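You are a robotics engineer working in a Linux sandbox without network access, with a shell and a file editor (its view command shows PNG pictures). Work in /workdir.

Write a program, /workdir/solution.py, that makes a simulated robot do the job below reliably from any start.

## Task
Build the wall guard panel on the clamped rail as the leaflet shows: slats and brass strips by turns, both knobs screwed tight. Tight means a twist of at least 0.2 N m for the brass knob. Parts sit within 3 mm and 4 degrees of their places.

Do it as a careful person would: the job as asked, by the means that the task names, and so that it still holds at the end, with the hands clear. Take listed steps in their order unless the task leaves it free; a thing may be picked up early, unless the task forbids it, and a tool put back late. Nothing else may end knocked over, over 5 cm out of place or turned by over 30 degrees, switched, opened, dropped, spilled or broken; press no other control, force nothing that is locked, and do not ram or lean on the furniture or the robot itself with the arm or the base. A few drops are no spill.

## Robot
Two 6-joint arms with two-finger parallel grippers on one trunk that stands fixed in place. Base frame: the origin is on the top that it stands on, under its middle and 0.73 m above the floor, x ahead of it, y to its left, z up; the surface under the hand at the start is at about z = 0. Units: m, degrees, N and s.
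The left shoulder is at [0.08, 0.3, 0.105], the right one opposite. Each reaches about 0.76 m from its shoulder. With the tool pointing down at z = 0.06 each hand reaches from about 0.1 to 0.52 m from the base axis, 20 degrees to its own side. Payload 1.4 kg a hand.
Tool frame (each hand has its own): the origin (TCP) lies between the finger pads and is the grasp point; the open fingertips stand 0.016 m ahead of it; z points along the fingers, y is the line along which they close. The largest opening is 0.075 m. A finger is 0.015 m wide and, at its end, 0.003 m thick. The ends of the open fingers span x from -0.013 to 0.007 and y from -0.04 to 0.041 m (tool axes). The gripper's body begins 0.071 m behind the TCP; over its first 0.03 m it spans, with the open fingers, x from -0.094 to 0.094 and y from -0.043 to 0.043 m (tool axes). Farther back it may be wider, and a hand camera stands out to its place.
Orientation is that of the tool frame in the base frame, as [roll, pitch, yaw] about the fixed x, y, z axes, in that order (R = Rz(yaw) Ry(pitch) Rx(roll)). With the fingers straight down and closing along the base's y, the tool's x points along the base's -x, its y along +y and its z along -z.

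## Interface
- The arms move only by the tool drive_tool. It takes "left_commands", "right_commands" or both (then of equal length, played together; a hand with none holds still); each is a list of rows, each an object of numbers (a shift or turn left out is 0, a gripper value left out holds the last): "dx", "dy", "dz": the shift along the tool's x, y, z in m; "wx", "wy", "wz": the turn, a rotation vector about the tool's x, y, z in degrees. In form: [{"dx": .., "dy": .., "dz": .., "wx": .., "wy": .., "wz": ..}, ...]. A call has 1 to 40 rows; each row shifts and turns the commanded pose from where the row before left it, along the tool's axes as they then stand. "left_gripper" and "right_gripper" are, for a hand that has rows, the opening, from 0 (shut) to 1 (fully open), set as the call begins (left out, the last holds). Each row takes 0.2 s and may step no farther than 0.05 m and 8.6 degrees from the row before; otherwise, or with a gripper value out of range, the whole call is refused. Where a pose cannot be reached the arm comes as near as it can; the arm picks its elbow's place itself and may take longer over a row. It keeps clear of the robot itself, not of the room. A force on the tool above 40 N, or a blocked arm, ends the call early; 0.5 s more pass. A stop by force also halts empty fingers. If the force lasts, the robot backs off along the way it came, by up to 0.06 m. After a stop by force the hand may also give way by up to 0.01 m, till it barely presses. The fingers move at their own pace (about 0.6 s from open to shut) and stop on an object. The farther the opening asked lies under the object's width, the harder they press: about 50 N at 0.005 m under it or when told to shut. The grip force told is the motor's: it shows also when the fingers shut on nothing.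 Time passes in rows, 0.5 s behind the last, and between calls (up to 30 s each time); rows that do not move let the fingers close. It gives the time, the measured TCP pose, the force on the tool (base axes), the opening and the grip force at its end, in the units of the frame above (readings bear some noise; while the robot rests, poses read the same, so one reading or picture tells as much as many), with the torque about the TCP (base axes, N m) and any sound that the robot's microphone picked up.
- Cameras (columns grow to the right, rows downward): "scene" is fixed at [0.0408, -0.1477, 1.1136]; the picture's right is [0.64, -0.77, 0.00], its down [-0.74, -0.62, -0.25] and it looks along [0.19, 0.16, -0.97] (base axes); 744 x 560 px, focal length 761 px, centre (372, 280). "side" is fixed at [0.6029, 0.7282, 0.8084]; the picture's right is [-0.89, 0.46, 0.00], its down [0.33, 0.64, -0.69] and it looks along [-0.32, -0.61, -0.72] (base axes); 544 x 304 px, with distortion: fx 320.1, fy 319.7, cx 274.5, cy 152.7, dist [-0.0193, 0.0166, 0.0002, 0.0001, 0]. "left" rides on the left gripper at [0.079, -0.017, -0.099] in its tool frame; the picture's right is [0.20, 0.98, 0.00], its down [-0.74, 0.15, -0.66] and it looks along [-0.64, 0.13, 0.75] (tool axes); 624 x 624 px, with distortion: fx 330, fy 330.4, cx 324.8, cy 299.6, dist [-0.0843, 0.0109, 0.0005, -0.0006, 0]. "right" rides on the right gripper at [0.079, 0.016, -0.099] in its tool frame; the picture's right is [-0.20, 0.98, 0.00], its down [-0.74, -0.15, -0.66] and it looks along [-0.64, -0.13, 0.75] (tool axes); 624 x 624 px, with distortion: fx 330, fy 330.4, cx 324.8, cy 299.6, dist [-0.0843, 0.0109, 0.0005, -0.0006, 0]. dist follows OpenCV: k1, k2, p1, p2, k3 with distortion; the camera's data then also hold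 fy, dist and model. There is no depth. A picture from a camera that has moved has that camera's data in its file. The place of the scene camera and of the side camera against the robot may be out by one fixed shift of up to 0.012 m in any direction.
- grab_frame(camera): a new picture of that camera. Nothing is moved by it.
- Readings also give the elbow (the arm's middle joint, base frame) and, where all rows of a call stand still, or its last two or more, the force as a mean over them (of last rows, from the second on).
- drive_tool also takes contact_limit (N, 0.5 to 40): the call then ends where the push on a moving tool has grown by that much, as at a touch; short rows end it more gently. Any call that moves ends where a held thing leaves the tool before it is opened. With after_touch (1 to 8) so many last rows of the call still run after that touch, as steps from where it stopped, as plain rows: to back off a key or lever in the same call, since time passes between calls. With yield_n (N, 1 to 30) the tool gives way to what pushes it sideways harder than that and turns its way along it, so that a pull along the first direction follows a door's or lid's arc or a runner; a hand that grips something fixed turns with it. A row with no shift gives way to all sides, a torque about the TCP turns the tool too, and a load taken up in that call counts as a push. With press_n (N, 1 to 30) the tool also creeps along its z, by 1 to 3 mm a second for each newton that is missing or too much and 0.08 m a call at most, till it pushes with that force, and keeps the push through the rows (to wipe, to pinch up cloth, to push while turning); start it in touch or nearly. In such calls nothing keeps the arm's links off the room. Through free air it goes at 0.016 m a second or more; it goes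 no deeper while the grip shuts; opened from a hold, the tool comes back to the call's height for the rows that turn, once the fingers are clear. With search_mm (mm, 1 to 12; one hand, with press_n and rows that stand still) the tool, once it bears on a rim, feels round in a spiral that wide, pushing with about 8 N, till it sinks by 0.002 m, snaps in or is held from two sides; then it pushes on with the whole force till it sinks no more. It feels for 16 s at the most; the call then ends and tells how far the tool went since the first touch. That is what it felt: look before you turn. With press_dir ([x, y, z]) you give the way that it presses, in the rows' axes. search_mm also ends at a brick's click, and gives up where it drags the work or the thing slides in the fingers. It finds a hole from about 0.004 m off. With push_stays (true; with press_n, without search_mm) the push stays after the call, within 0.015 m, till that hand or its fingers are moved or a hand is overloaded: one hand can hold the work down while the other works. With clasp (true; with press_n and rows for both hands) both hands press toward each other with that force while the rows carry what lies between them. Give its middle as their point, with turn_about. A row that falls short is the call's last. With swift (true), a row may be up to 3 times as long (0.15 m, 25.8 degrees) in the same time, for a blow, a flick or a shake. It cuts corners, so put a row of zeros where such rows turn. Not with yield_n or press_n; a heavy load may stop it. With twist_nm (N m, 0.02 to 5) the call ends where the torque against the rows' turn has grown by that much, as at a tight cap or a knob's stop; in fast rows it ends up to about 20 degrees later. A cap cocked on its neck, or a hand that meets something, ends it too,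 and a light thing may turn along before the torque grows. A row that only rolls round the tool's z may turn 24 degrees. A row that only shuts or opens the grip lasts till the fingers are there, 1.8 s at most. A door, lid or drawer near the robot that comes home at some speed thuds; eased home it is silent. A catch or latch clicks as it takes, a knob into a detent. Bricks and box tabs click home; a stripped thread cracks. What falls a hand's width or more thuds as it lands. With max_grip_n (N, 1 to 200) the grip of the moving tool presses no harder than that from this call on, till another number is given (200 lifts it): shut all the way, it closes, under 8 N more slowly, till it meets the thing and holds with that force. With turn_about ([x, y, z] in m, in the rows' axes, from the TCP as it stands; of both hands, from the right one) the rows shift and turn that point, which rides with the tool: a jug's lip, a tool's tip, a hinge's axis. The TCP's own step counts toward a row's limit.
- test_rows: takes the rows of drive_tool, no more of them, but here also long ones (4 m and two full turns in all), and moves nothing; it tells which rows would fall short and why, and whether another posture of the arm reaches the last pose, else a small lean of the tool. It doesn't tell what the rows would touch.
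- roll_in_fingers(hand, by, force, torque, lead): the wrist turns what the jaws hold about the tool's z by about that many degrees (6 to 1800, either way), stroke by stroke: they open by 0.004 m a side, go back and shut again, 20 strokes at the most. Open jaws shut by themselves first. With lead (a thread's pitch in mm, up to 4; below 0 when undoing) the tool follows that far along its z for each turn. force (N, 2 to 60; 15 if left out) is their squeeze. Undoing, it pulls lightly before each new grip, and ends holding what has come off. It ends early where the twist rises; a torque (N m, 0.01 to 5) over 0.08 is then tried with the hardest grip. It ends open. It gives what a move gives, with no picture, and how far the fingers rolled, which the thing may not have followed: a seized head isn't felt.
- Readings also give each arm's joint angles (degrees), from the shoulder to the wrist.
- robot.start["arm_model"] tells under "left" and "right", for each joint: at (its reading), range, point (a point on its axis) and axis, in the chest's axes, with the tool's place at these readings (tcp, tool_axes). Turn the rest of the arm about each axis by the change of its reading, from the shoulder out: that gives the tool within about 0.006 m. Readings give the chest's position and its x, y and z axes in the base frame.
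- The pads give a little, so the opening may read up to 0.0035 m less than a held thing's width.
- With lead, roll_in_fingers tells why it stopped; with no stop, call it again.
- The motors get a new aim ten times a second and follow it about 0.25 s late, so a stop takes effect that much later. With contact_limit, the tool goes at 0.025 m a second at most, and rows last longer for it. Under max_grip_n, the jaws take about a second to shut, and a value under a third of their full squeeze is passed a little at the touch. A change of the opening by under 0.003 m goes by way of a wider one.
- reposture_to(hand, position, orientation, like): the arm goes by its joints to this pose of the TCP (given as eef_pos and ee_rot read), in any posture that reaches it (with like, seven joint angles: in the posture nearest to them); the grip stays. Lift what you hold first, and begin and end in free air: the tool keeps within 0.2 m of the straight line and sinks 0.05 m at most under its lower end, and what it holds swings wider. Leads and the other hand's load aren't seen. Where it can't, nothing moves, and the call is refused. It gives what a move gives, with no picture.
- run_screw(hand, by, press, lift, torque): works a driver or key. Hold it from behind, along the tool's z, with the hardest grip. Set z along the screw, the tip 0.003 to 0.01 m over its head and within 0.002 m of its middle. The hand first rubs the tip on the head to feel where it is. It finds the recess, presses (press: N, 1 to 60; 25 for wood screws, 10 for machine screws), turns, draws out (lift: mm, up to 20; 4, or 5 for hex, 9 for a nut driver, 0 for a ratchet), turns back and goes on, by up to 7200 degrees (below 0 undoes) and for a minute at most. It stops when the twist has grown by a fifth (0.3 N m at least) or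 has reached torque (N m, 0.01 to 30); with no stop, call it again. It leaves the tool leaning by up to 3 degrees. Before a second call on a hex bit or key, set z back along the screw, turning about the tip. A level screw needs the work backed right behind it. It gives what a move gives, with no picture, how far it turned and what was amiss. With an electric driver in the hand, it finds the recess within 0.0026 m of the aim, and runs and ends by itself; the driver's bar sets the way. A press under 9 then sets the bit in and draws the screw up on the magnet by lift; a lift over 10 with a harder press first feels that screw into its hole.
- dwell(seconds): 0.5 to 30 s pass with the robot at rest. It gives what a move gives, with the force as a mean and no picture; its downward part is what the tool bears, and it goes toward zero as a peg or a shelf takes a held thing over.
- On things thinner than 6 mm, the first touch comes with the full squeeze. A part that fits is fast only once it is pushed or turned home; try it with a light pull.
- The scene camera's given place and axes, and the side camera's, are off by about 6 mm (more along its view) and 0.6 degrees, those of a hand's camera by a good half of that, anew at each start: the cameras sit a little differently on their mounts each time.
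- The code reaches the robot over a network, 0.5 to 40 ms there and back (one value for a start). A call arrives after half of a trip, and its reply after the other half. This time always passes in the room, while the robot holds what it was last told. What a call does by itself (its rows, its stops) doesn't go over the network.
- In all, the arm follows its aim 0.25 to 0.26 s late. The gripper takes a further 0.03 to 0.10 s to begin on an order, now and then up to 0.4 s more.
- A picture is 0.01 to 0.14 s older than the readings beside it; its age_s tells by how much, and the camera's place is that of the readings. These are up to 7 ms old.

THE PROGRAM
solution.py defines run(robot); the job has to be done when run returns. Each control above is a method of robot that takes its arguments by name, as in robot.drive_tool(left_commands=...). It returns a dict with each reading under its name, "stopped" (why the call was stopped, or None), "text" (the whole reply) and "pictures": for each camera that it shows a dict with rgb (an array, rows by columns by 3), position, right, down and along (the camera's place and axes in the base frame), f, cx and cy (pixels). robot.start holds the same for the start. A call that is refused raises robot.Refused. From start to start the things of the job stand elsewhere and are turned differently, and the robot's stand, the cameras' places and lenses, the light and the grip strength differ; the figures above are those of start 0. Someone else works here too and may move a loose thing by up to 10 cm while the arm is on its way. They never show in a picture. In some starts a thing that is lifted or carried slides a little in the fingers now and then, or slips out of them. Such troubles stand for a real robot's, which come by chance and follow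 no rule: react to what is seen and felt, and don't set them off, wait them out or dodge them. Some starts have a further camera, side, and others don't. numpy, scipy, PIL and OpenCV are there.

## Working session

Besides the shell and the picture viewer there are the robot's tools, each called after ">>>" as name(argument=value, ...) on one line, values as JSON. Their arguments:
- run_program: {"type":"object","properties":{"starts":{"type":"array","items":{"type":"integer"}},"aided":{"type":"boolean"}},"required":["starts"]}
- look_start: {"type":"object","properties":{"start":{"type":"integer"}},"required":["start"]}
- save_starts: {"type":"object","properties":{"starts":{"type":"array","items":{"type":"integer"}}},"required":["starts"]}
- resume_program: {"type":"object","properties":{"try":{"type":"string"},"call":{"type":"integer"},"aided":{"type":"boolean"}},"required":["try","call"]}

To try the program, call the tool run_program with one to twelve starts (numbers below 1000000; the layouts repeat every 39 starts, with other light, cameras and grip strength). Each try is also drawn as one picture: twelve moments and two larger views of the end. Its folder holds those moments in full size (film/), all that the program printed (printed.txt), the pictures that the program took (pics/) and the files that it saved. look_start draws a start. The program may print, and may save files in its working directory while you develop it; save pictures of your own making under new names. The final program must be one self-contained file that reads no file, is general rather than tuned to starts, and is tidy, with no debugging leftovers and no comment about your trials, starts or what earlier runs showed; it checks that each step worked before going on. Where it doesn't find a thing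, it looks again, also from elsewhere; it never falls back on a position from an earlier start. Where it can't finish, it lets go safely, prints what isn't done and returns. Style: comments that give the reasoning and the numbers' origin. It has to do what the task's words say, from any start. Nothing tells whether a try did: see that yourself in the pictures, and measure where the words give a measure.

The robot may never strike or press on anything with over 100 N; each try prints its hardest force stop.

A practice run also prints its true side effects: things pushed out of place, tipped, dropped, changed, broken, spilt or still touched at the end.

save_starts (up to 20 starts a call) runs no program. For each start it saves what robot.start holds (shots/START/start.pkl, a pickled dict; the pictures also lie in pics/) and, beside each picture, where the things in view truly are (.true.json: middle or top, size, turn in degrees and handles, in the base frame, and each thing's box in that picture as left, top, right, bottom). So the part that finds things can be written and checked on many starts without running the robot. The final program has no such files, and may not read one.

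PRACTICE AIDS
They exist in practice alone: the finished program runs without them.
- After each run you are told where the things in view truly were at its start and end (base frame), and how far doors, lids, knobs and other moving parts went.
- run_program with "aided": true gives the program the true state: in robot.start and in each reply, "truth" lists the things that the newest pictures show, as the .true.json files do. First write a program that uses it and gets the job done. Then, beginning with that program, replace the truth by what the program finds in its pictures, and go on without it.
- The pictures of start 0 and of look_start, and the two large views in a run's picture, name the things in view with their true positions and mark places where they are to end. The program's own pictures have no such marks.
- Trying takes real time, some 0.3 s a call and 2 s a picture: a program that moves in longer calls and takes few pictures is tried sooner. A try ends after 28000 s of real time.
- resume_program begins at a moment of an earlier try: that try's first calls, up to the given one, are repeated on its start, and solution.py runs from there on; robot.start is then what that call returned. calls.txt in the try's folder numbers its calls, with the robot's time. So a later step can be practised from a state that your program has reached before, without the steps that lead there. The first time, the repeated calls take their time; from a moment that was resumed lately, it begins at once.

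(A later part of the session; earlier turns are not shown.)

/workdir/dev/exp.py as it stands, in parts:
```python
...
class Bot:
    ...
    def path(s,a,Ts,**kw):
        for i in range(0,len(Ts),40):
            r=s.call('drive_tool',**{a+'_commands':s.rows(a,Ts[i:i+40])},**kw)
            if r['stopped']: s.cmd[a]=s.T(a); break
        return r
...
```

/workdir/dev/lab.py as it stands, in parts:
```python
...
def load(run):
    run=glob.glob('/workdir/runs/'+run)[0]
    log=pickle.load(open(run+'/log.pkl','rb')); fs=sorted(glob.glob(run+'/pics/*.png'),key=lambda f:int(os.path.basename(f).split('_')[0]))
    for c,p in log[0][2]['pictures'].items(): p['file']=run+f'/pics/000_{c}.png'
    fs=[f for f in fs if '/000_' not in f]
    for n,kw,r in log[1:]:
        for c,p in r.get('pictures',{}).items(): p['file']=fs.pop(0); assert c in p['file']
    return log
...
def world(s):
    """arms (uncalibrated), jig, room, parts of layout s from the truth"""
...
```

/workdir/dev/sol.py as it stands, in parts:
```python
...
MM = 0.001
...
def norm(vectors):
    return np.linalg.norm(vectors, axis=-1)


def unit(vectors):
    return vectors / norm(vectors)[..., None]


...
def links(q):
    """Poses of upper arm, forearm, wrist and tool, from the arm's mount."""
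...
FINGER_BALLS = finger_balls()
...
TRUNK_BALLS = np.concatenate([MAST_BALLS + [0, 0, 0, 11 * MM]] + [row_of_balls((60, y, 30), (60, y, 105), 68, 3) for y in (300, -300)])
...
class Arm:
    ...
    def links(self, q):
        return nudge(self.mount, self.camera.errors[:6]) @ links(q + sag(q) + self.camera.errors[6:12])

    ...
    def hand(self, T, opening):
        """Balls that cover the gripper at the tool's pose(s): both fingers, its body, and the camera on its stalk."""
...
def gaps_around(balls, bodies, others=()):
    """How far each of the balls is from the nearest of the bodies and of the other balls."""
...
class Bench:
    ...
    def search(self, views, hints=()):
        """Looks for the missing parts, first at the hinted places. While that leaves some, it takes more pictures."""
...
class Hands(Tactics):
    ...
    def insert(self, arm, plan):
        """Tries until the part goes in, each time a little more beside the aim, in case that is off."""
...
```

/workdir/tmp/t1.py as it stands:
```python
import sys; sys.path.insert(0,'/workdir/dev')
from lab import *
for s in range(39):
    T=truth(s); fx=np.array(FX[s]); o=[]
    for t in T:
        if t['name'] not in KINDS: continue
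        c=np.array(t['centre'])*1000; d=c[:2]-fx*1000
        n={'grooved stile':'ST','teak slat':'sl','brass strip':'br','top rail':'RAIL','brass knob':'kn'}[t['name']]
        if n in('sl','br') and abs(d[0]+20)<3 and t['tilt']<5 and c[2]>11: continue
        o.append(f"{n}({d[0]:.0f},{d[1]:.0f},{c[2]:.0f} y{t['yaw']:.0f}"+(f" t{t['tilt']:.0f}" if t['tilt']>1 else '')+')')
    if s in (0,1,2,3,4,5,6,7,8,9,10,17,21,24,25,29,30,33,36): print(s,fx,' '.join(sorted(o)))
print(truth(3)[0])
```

View /workdir/tmp/a.png

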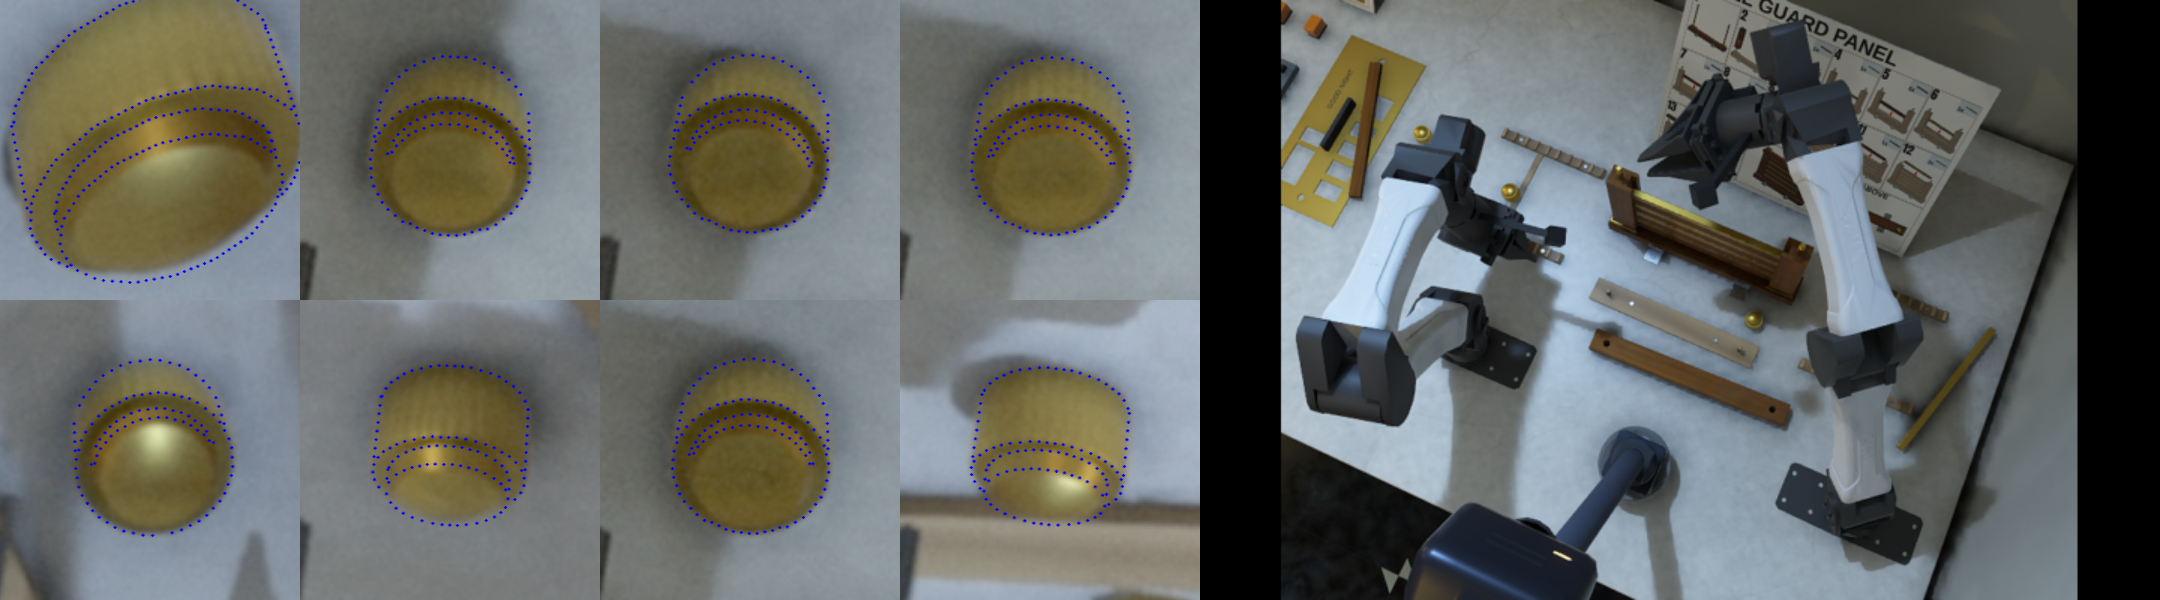

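```bash
cd /workdir && cat dev/t1.py; python - <<'E'
import pickle,collections,re
P=pickle.load(open('/workdir/runs/019_start58/probe.pkl','rb'))
c=collections.Counter(re.sub(r'[-\d.]+','#',p[2])[:260] for p in P)
for k,v in c.most_common(8): print(v,k)
print(P[0]); print([p[2] for p in P if 'body' in p[2] or 'itself' in p[2]][:2])
E
```

```text
_run=run
def run(robot):
    if not os.getcwd().endswith('start58'): return _run(robot)
    import pickle,re
    arms=[Arm(robot,n) for n in('left','right')]
    for a in arms: a.follow([a.mirror(LIFTED),a.mirror(PARKED)],.3)
    a=arms[1]; out=[]
    def row(A,B): return dict(zip(('wx','wy','wz','dx','dy','dz'),(offset(inv(A)@B,np.eye(4))/[DEG,DEG,DEG,1,1,1]).tolist()))
    a.follow([joints(inv(a.mount)@shift(.2,-.1,.2)@spin('y',165*DEG))],.2)
    for opening in (.075,.04,.02):
        a.grip(opening); n=0
        while n<200:
            az=RANDOM.uniform(-80,40)*DEG; z=RANDOM.uniform(.015,.06) if RANDOM.random()<.7 else RANDOM.uniform(.06,.2)
            R=spin('z',RANDOM.uniform(0,7))@spin('y',np.pi-RANDOM.uniform(0,60)*DEG)@spin('z',RANDOM.uniform(0,7))
            r=np.arange(.25,.02,-.002); T=shift(r*np.cos(az),r*np.sin(az),z)@R
            B=a.hand(T,opening); g=(norm(B[...,:2])-B[...,3]-np.where(B[...,2]-B[...,3]<.07,.06,.035)).min(1)
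            k=np.argmax(g<.02); T=T[k:k+32]; q=joints(inv(a.mount)@T)
            if g[k]>.02 or k==0 or len(T)<25 or leeway(q).min()<2*DEG or (B[0,:,2]-B[0,:,3]).min()<0: continue
            W=np.r_[np.linspace(a.aimed(),q[0],9)[:-1],q]; T=a.mount@links(W)[:,3]
            try: r=robot.test_rows(right_commands=[row(A,B) for A,B in zip(T,T[1:])])
            except robot.Refused as x: continue
            out.append((W,opening,r['text'])); n+=1
    pickle.dump(out,open('probe.pkl','wb')); print(len(out))
284 every row is in reach
17 right hand would fall short: row #, #, #, #, #, #, #, #, #, #, #, #, #, #, # (row #: the arm would meet the robot's body; short by # m and # degrees; no clear posture reaches the last pose from here)
16 right hand would fall short: row #, #, #, #, #, #, #, #, #, #, #, # (row #: the arm would meet the robot's body; short by # m and # degrees; no clear posture reaches the last pose from here)
14 right hand would fall short: row #, #, #, #, #, #, #, #, #, #, #, # (row #: the arm would meet the robot's body; short by # m and # degrees; no clear posture reaches the last pose from here; it does with the tool turned by [#, #, #] degrees about the base axes
14 right hand would fall short: row #, #, #, #, #, #, #, #, #, #, #, #, #, #, #, # (row #: the arm would meet the robot's body; short by # m and # degrees; no clear posture reaches the last pose from here)
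14 right hand would fall short: row #, #, #, #, #, #, #, #, #, #, #, #, #, #, #, #, # (row #: the arm would meet the robot's body; short by # m and # degrees; no clear posture reaches the last pose from here)
13 right hand would fall short: row #, #, #, #, #, #, #, #, #, #, #, #, # (row #: the arm would meet the robot's body; short by # m and # degrees; no clear posture reaches the last pose from here)
12 right hand would fall short: row #, #, #, #, #, #, #, #, #, #, #, #, #, # (row #: the arm would meet the robot's body; short by # m and # degrees; no clear posture reaches the last pose from here)
(array([[ 0.96238231, -0.10195177,  1.60009297,  1.49365474,  0.21451555,
         0.94995742],
       [ 1.01687553, -0.11334824,  1.66000885,  1.40754198,  0.28185226,
         0.95301422],
       [ 1.07136875, -0.12474471,  1.71992473,  1.32142921,  0.34918897,
         0.95607101],
       [ 1.12586196, -0.13614118,  1.77984061,  1.23531645,  0.41652568,
         0.95912781],
       [ 1.18035518, -0.14753764,  1.83975649,  1.14920369,  0.48386239,
         0.9621846 ],
       [ 1.2348484 , -0.15893411,  1.89967237,  1.06309093,  0.5511991 ,
         0.9652414 ],
       [ 1.28934161, -0.17033058,  1.95958825,  0.97697817,  0.61853581,
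         0.96829819],
       [ 1.34383483, -0.18172705,  2.01950413,  0.89086541,  0.68587252,
         0.97135499],
       [ 1.39832805, -0.19312352,  2.07942001,  0.80475265,  0.75320923,
         0.97441178],
       [ 1.40622481, -0.19177116,  2.07748688,  0.81203234,  0.75662411,
         0.98418791],
       [ 1.41412642, -0.19033263,  2.07548585,  0.81936522,  0.75999304,
         0.99403289],
       [ 1.42203189, -0.18880811,  2.07341722,  0.82675026,  0.76331487,
         1.00394553],
       [ 1.42994025, -0.18719781,  2.0712813 ,  0.83418642,  0.76658849,
         1.01392454],
       [ 1.4378505 , -0.18550199,  2.06907841,  0.84167257,  0.7698128 ,
         1.02396861],
       [ 1.44576165, -0.18372095,  2.06680891,  0.84920755,  0.77298675,
         1.03407631],
       [ 1.45367272, -0.18185503,  2.06447314,  0.85679017,  0.77610927,
         1.04424618],
       [ 1.46158271, -0.1799046 ,  2.06207151,  0.86441915,  0.77917937,
         1.05447666],
       [ 1.46949063, -0.17787009,  2.05960439,  0.8720932 ,  0.78219603,
         1.06476613],
       [ 1.4773955 , -0.17575195,  2.0570722 ,  0.87981097,  0.78515832,
         1.07511292],
       [ 1.48529633, -0.17355069,  2.05447538,  0.88757106,  0.78806528,
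         1.08551527],
       [ 1.49319214, -0.17126683,  2.05181436,  0.89537203,  0.79091603,
         1.09597135],
       [ 1.50108195, -0.16890097,  2.04908961,  0.9032124 ,  0.7937097 ,
         1.10647928],
       [ 1.50896478, -0.16645372,  2.04630159,  0.91109063,  0.79644547,
         1.11703712],
       [ 1.51683967, -0.16392573,  2.0434508 ,  0.91900516,  0.79912253,
         1.12764284],
       [ 1.52470565, -0.16131769,  2.04053773,  0.92695438,  0.80174013,
         1.13829437],
       [ 1.53256177, -0.15863035,  2.03756289,  0.93493664,  0.80429755,
         1.14898958],
       [ 1.54040708, -0.15586445,  2.03452681,  0.94295027,  0.80679412,
         1.15972628],
       [ 1.54824063, -0.15302081,  2.03143001,  0.95099355,  0.80922919,
         1.17050221],
       [ 1.5560615 , -0.15010026,  2.02827303,  0.95906474,  0.81160217,
         1.18131508],
       [ 1.56386876, -0.14710366,  2.02505643,  0.96716205,  0.81391251,
         1.19216254],
       [ 1.57166149, -0.14403192,  2.02178076,  0.9752837 ,  0.81615969,
         1.20304219],
       [ 1.57943879, -0.14088596,  2.01844656,  0.98342784,  0.81834325,
         1.21395158],
       [ 1.58719978, -0.13766675,  2.01505442,  0.99159264,  0.82046275,
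         1.22488823],
       [ 1.59494357, -0.13437527,  2.0116049 ,  0.99977623,  0.82251784,
         1.23584962],
       [ 1.60266929, -0.13101252,  2.00809857,  1.00797673,  0.82450816,
         1.24683319],
       [ 1.61037608, -0.12757956,  2.004536  ,  1.01619224,  0.82643344,
         1.25783635],
       [ 1.61806311, -0.12407744,  2.00091776,  1.02442086,  0.82829344,
         1.26885648],
       [ 1.62572954, -0.12050724,  1.99724441,  1.03266069,  0.83008795,
         1.27989093],
       [ 1.63337457, -0.11687005,  1.99351653,  1.0409098 ,  0.83181684,
         1.29093705],
       [ 1.64099738, -0.11316701,  1.98973468,  1.04916628,  0.83347999,
         1.30199216]]), 0.075, 'every row is in reach')
["right hand would fall short: row 26, 27, 28, 29, 30, 31, 32, 33, 34, 35, 36, 37, 38, 39 (row 26: the arm would meet the robot's body; short by 0.005 m and 0.0 degrees; no clear posture reaches the last pose from here; it does with the tool turned by [-2.0, 28.0, 12.0] degrees about the base axes)", "right hand would fall short: row 33, 34, 35, 36, 37, 38, 39 (row 33: the arm would meet the robot's body; short by 0.003 m and 0.0 degrees; no clear posture reaches the last pose from here; it does with the tool turned by [-4.0, 14.0, -1.0] degrees about the base axes)"]
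```

```bash
cd /workdir && cat > tmp/m7.py <<'E'
import sys; sys.path.insert(0,'/workdir/dev')
from lab import *
import re
P=pickle.load(open('/workdir/runs/019_start58/probe.pkl','rb'))
arms,jig,room,parts=world(19); a=arms[1]
hit,free=[],[]
for W,o,t in P:
    T=a.mount@links(W)[:,3]
    m=re.search(r'\(row (\d+): the arm would meet the robot.s body; short by ([\d.]+) m',t)
    if m:
        k=int(m[1]); 
        if k<11: continue
        d=unit(T[k,:3,3]-T[k-1,:3,3]); hit.append((a.hand(T[k]+0,o),T[k],o,float(m[2]),a.hand(T[k-1],o)))
    elif 'every' in t: free.append((a.hand(T[-1],o),T[-1],o))
print(len(hit),len(free))
H=np.array([h[0] for h in hit]); F=np.array([f[0] for f in free]+[h[4] for h in hit])
def gap(B,p):
    r0,h0,r1,h1,r2=p*MM; r=norm(B[...,:2]); z=B[...,2]
    def cyl(R,h): d=np.stack([r-R,z-h],-1); return norm(np.maximum(d,0))+np.minimum(d.max(-1),0)-B[...,3]
    return np.minimum(np.minimum(cyl(r0,h0),cyl(r1,h1)),cyl(r2,9)).min(-1)
from scipy.optimize import differential_evolution as de
def loss(p):
    g,f=gap(H,p)/MM,gap(F,p)/MM
    return 6*np.clip(g,0,6).sum()+np.clip(-f,0,15).sum()
r=de(loss,[(30,80),(5,80),(20,70),(30,140),(10,60)],maxiter=25,popsize=10,seed=1); print(r.x,r.fun)
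p=r.x; print(np.percentile(gap(H,p)/MM,[0,5,25,50,75,95,99,100]),np.percentile(gap(F,p)/MM,[0,5,25,50,75]))
g=gaps_around(H,[],TRUNK_BALLS).min(1); print('now',np.percentile(g/MM,[0,5,25,50,75,95,99,100]))
# which ball is the nearest at the hits
r0,h0,r1,h1,r2=p*MM
import collections
out=[]
for B in H:
    gs=np.array([gap(b[None],p) for b in B]); i=gs.argmin(); out.append((i,B[i,2]/MM,(norm(B[i,:2])-B[i,3])/MM))
out=np.array(out); n=2*len(FINGER_BALLS)
for nm,m in (('finger',out[:,0]<n),('body',(out[:,0]>=n)&(out[:,0]<n+16)),('motor',(out[:,0]>=n+16)&(out[:,0]<n+20)),('cam',out[:,0]>=n+20)):
    o=out[m]; print(nm,len(o))
    for lo,hi in((0,30),(30,50),(50,70),(70,90),(90,120),(120,400)):
        k=(o[:,1]>=lo)&(o[:,1]<hi)
        if k.any(): print('   ',lo,hi,k.sum(),np.percentile(o[k,2],[0,50,100]))
E
python tmp/m7.py
```

```text
267 284
[ 51.2   55.38  32.96 112.11  10.  ] 5121.486114138071
[-16.69 -11.07  -5.34  -2.83  -0.31  12.05  20.87  33.94] [-37.47 -26.37 -16.18  -4.71  -0.12]
now [-46.93 -36.05 -23.89 -14.54  -7.86   2.97   8.48  11.  ]
finger 194
    0 30 11 [38.39 47.77 51.33]
    30 50 21 [47.91 49.7  59.45]
    50 70 59 [28.12 48.31 66.77]
    70 90 14 [27.55 30.94 37.7 ]
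    90 120 62 [16.45 27.04 45.11]
    120 400 27 [-5.18 17.02 53.25]
body 58
    30 50 1 [51.37 51.37 51.37]
    50 70 9 [43.74 46.54 66.05]
    70 90 3 [24.77 29.49 30.64]
    90 120 33 [14.53 30.13 46.35]
    120 400 12 [-4.28  8.78 41.36]
motor 11
    120 400 11 [-6.69  5.77 28.56]
cam 4
    70 90 2 [26.21 28.17 30.13]
    90 120 1 [28.96 28.96 28.96]
    120 400 1 [7.12 7.12 7.12]
```

```bash
cd /workdir && cp -r src src_019 && cat tmp/g6.py; cat tmp/p1.py; ls runs | grep -c 007_; ls runs | grep 007_ | tr '\n' ' '; grep -n -B2 -A2 blocked runs/019_start7/notes.txt | cut -c1-200
```

```text
import sys; sys.path.insert(0,'/workdir/dev')
from lab import *
np.set_printoptions(precision=1,suppress=True,linewidth=220)
D=[]
for s in (3,4,7,17,19,20,21,24,25,33,36,38):
    Ts,J,err=pickle.load(open(f'tmp/cal{s}.pkl','rb')); st=pickle.load(open(f'shots/{s}/start.pkl','rb'))
    class R: start=st
    G=shift(*FX[s])@inv(J)
    for n in('left','right'):
        a=Arm(R,n); a.camera.errors=e=err[n]
        m=offset(G@nudge(a.mount,e[:6]),a.mount); d=offset(G@a.tool(),a.reading)
        dj=offset(a.mount@links(a.q+e[6:12])[3],a.reading)
        print(s,n[0],'mount',m[:3]/DEG,m[3:]/MM,'joints',e[6:12]/DEG,'tcp err',d[:3]/DEG,d[3:]/MM,'seat',e[15:]/MM,'gauge',offset(J,shift(*FX[s]))[2:5]/[DEG,MM,MM])
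        D.append(np.r_[m[3:],dj[3:],d[3:]]/MM)
D=np.array(D); print(np.corrcoef(D[:,:6].T)[:3,3:].round(2)); print(D.std(0),D.mean(0))
import sys; sys.path.insert(0,'/workdir/dev')
from lab import *
for s in map(int,sys.argv[1:]):
    arms,jig,room,P=world(s); t0=time.process_time(); o=[]
    J=Tactics.__new__(Tactics); J.arms,J.jig,J.furniture,J.parts=arms,jig,room,P
    def move(q): q.part.T=q.route.poses[-1]; q.part.staged=True
    def step(k,routes):
        for _ in range(5):
            p=J.choose(k,routes)
            if p is None or p.route.builds: break
            o.append('{'+p.part.kind.name+describe(p)+'}'); move(p)
        else: p=None
        L=J.loose(k)
        o.append(describe(p)+('' if p else f'[{k.name} '+' '.join(str(((b.T[:3,3]-jig.T[:3,3])/MM).round()) for b in L)+']'))
        b=p.part if p else L[0] if L else Body(k,np.eye(4))
        b.T=(p.route if p else routes(arms[0])[0]).poses[-1]; b.built=True
        if b not in P: P.append(b)
        return b
    def early():
        for _ in range(4):
            q=J.rescue()
            if not q: break
            o.append('{EARLY %s %s '%(q.part.kind.name,((q.part.T[:3,3]-jig.T[:3,3])/MM).round())+describe(q)+'}'); move(q)
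    sides=[1,-1]
    for _ in range(2):
        early(); b=step(STILE,lambda a:[r for sd in sides for r in stile_routes(jig,sd)]); sides.remove(np.sign((inv(jig.T)@b.T)[1,3]))
    z=FOOT; early(); o.append('\n   ')
    for k in [SLAT,STRIP]*5:
        step(k,lambda a:bar_routes(jig,k,z,a.side)); z+=2*k.half[2]
    o.append('\n   '); step(RAIL,lambda a:rail_routes(jig,a.side))
    sides=[1,-1]
    for _ in range(2):
        b=step(KNOB,lambda a:[r for sd in sides for r in knob_routes(jig,sd)]); sides.remove(np.sign((inv(jig.T)@b.T)[1,3]))
    print(s,FX[s],' '.join(o),f't{time.process_time()-t0:.0f}',flush=True)
12
007_start17 007_start19 007_start20 007_start21 007_start24 007_start25 007_start3 007_start33 007_start36 007_start38 007_start4 007_start7 25- 109  264s grip  r w35.5 g51 F[-0.7  0.1 -0.2] T[ 3 -1  0]
26- 110  267s RELAX [-0.1  0.1 -0.5] [ 2.8 -0.1  0.2]
27:   STOP 112 stopped in row 19 (right hand): the arm was blocked; the commanded pose is now the measured one
28:SETBACK 112 the right arm was stopped: stopped in row 19 (right hand): the arm was blocked; the commanded pose is now the measured one
29- 115  281s RELAX [-0.1 -0.3  0.5] [ 5.9  0.1 -0. ]
30- 117  285s RELAX [-0.  -0.1 -0.5] [ 2.3  0.  -0.1]
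--
41- 203  481s seat  r w45.6 g0 F[0.2 0.4 0.1] T[-5 -1  3] 0.95/420 e0.00/0 [-0.1  0.  -0.1  2.6 -0.2  0.8] r2.2 l1.0
42-SNAP 203
43:   STOP 205 stopped in row 31 (right hand): the arm was blocked; the commanded pose is now the measured one
44:SETBACK 205 the right arm was stopped: stopped in row 31 (right hand): the arm was blocked; the commanded pose is now the measured one
45- 261  616s again | 0.84/1589 e0.84/327 0.81/1589 e0.00/0 0.83/1181 e0.89/92 0.84/1164 e0.77/61 0.87/1327 e0.86/71 0.90/1282 e0.91/83 0.88/1310 e0.99/68 0.93/1159 e0.92/76 0.86/1093 e0.83/70 0.90/12
46- 261  616s found 15 0
```

```bash
cd /workdir && python tmp/calls.py 019_start17 204 216 | cut -c1-200 | grep -v grab; python tmp/calls.py 019_start7 110 112 | cut -c1-200;  python tmp/calls.py 019_start7 204 205 | cut -c1-200; grep -h RELAX runs/019_start*/notes.txt | wc -l
```

```text
204 479s drive l 11 q [-42.1  42.8  32.1  63.1  38.7  32.8] lag [-0.3 -1.1  1.9 -1.3  0.1 -0.1] p [ 403. -124.  233.] F [ 4.2 -2.8  1.5] w9.0  
205 481s drive l 10 q [-40.4  45.7  32.2  60.2  39.6  34.3] lag [ 0.2 -0.2  0.6 -0.4  0.5  0.4] p [ 426. -126.  213.] F [-0.6  0.7 -0.6] w9.0  
209 484s drive l 7 q [-39.9  46.3  32.   61.7  39.9  35.3] lag [ 0.1 -0.2 -0.1 -0.3  0.6  0.3] p [ 427. -121.  206.] F [ 0.7 -0.4 -0.2] w9.0  
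210 485s drive l 5 q [-39.8  46.2  31.8  61.7  40.4  35.4] lag [-0.1 -0.1 -0.3 -0.1  0.2  0.1] p [ 427. -120.  209.] F [-0.1 -0.4 -0.3] w9.0  
211 487s drive l 5 q [-39.9  46.9  29.2  62.9  40.2  35.3] lag [-0.1 -0.7  1.9 -1.3  0.  -0. ] p [ 427. -121.  215.] F [-1.   1.8 -0.9] w9.0  
212 489s drive l 7 q [-39.9  47.1  28.9  63.   40.2  35.4] lag [-0.1 -1.5  3.5 -2.1 -0.1 -0.2] p [ 427. -122.  214.] F [-0.3  1.2 -0.4] w9.0  
213 490s repos l 0 q [-39.9  47.3  28.3  63.5  40.3  35.4] lag [-0.1 -1.6  4.1 -2.7 -0.2 -0.2] p [ 427. -121.  216.] F [-1.8  0.4 -0.8] w9.0  
214 492s drive l 8 q [-39.9  46.5  31.4  61.7  40.   35.1] lag [ 0.  -0.2 -0.7  0.6 -0.1  0.1] p [ 427. -121.  208.] F [ 0.4 -0.5 -0.7] w9.0  
215 493s drive l 5 q [-39.9  46.4  30.3  62.3  40.   35. ] lag [-0.  -0.1  0.   0.2  0.   0.3] p [ 427. -121.  214.] F [ 0.6 -0.4 -0.9] w9.0  
110 267s drive r 12 q [29.9 46.9 44.4 71.9  9.8 47.7] lag [-0.3  1.5 -3.4  6.3 -0.1  0.1] p [493. -47.  98.] F [-1.7 -1.8 -1. ] w35.5  
111 268s repos r 0 q [29.8 47.2 44.5 71.6  9.9 47.7] lag [-0.3  1.2 -3.5  6.6 -0.2  0.1] p [494. -47.  96.] F [-2.8 -1.7 -1.4] w35.5  
112 274s drive r 19 q [48.7 -4.4 97.5 25.3  3.3 -2.9] lag [ 0.2 -0.5 -0.4 -2.3  0.  -0.5] p [357.  21. 262.] F [-0.8  0.1 -1.2] w35.5 stopped in row 19 (right hand): the arm was blocked; the commanded
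204 486s drive r 11 q [ 57.   13.1 119.8  73.2  35.2 -19.6] lag [-0.5  0.  -0.4 -0.7  0.  -0.1] p [ 246. -213.   77.] F [-0.7 -1.5 -0.5] w45.6  
205 493s drive r 31 q [  2.8 -35.5  83.1  35.7 -27.9 -93.1] lag [-0.8 -0.9  1.3 -1.3 -0.9 -0. ] p [ 305. -249.  560.] F [ 0.  -1.5  1.1] w45.6 stopped in row 31 (right hand): the arm was blocked; the 
16
```

```bash
cd /workdir && ls src src_019 && diff -q src src_019; ls tmp/*.py | tr '\n' ' '; grep -l 'cal{s}.pkl' tmp/*.py | tr '\n' ' '; python - <<'E'
import pickle
log=pickle.load(open('/workdir/runs/019_start7/log.pkl','rb'))
for i in (112,205): print(len(log[i][1]['right_commands']), log[i][2]['text'][:420].replace('\n',' | '))
E
```

```text
src:
10_base.py
20_shapes.py
30_vision.py
35_search.py
40_arm.py
50_space.py
55_plan.py
60_bench.py
65_choose.py
70_job.py

src_019:
10_base.py
20_shapes.py
30_vision.py
35_search.py
40_arm.py
50_space.py
55_plan.py
60_bench.py
65_choose.py
70_job.py
tmp/c1.py tmp/c2.py tmp/c3.py tmp/c4.py tmp/calls.py tmp/d1.py tmp/d2.py tmp/d3.py tmp/d4.py tmp/d5.py tmp/d6.py tmp/f1.py tmp/f2.py tmp/f3.py tmp/f4.py tmp/f5.py tmp/f6.py tmp/f7.py tmp/fr.py tmp/fx.py tmp/g1.py tmp/g2.py tmp/g3.py tmp/g4.py tmp/g5.py tmp/g6.py tmp/g7.py tmp/g8.py tmp/k1.py tmp/k2.py tmp/list.py tmp/list2.py tmp/m7.py tmp/ortho.py tmp/p1.py tmp/p2.py tmp/p3.py tmp/p4.py tmp/p5.py tmp/p6.py tmp/p7.py tmp/p8.py tmp/q1.py tmp/q2.py tmp/q3.py tmp/q4.py tmp/q5.py tmp/r1.py tmp/r2.py tmp/s1.py tmp/short.py tmp/sv.py tmp/t1.py tmp/w1.py tmp/w2.py tmp/c1.py tmp/c2.py tmp/g6.py 19 time: 273.6 | left_eef_pos: [0.1783, -0.0133, 0.2215] | left_ee_rot: [-151.6, 12.1, -137.7] | left_wrist_force: [-0.8, -0.6, 0.4] | left_wrist_torque: [0.0, 0.02, -0.03] | left_grip_width: 0.0749 | left_grasp_force: 0.0 | left_joint angles: [73.2, -6.8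, 0.0, 93.2, 71.4, 111.8, 108.1] | left_elbow: [0.0571, 0.311, 0.3669] | right_eef_pos: [0.3574, 0.0212, 0.2621] | right_ee_rot: [-171.5, 61.3, -125.3] | right_wrist_force: [-0.8, 0.1, -1.2]
31 time: 493.4 | left_eef_pos: [0.1432, -0.0213, 0.2529] | left_ee_rot: [-132.7, 9.1, 172.7] | left_wrist_force: [0.7, -0.4, -0.7] | left_wrist_torque: [-0.02, -0.02, 0.02] | left_grip_width: 0.0749 | left_grasp_force: 0.0 | left_joint angles: [58.6, -16.8, 0.0, 105.2, 47.9, 67.9, 56.3] | left_elbow: [0.0309, 0.3479, 0.3579] | right_eef_pos: [0.3047, -0.249, 0.5603] | right_ee_rot: [-84.0, -6.2, -59.8] | right_wrist_force: [0.0, -1.5, 1.1] | r
```

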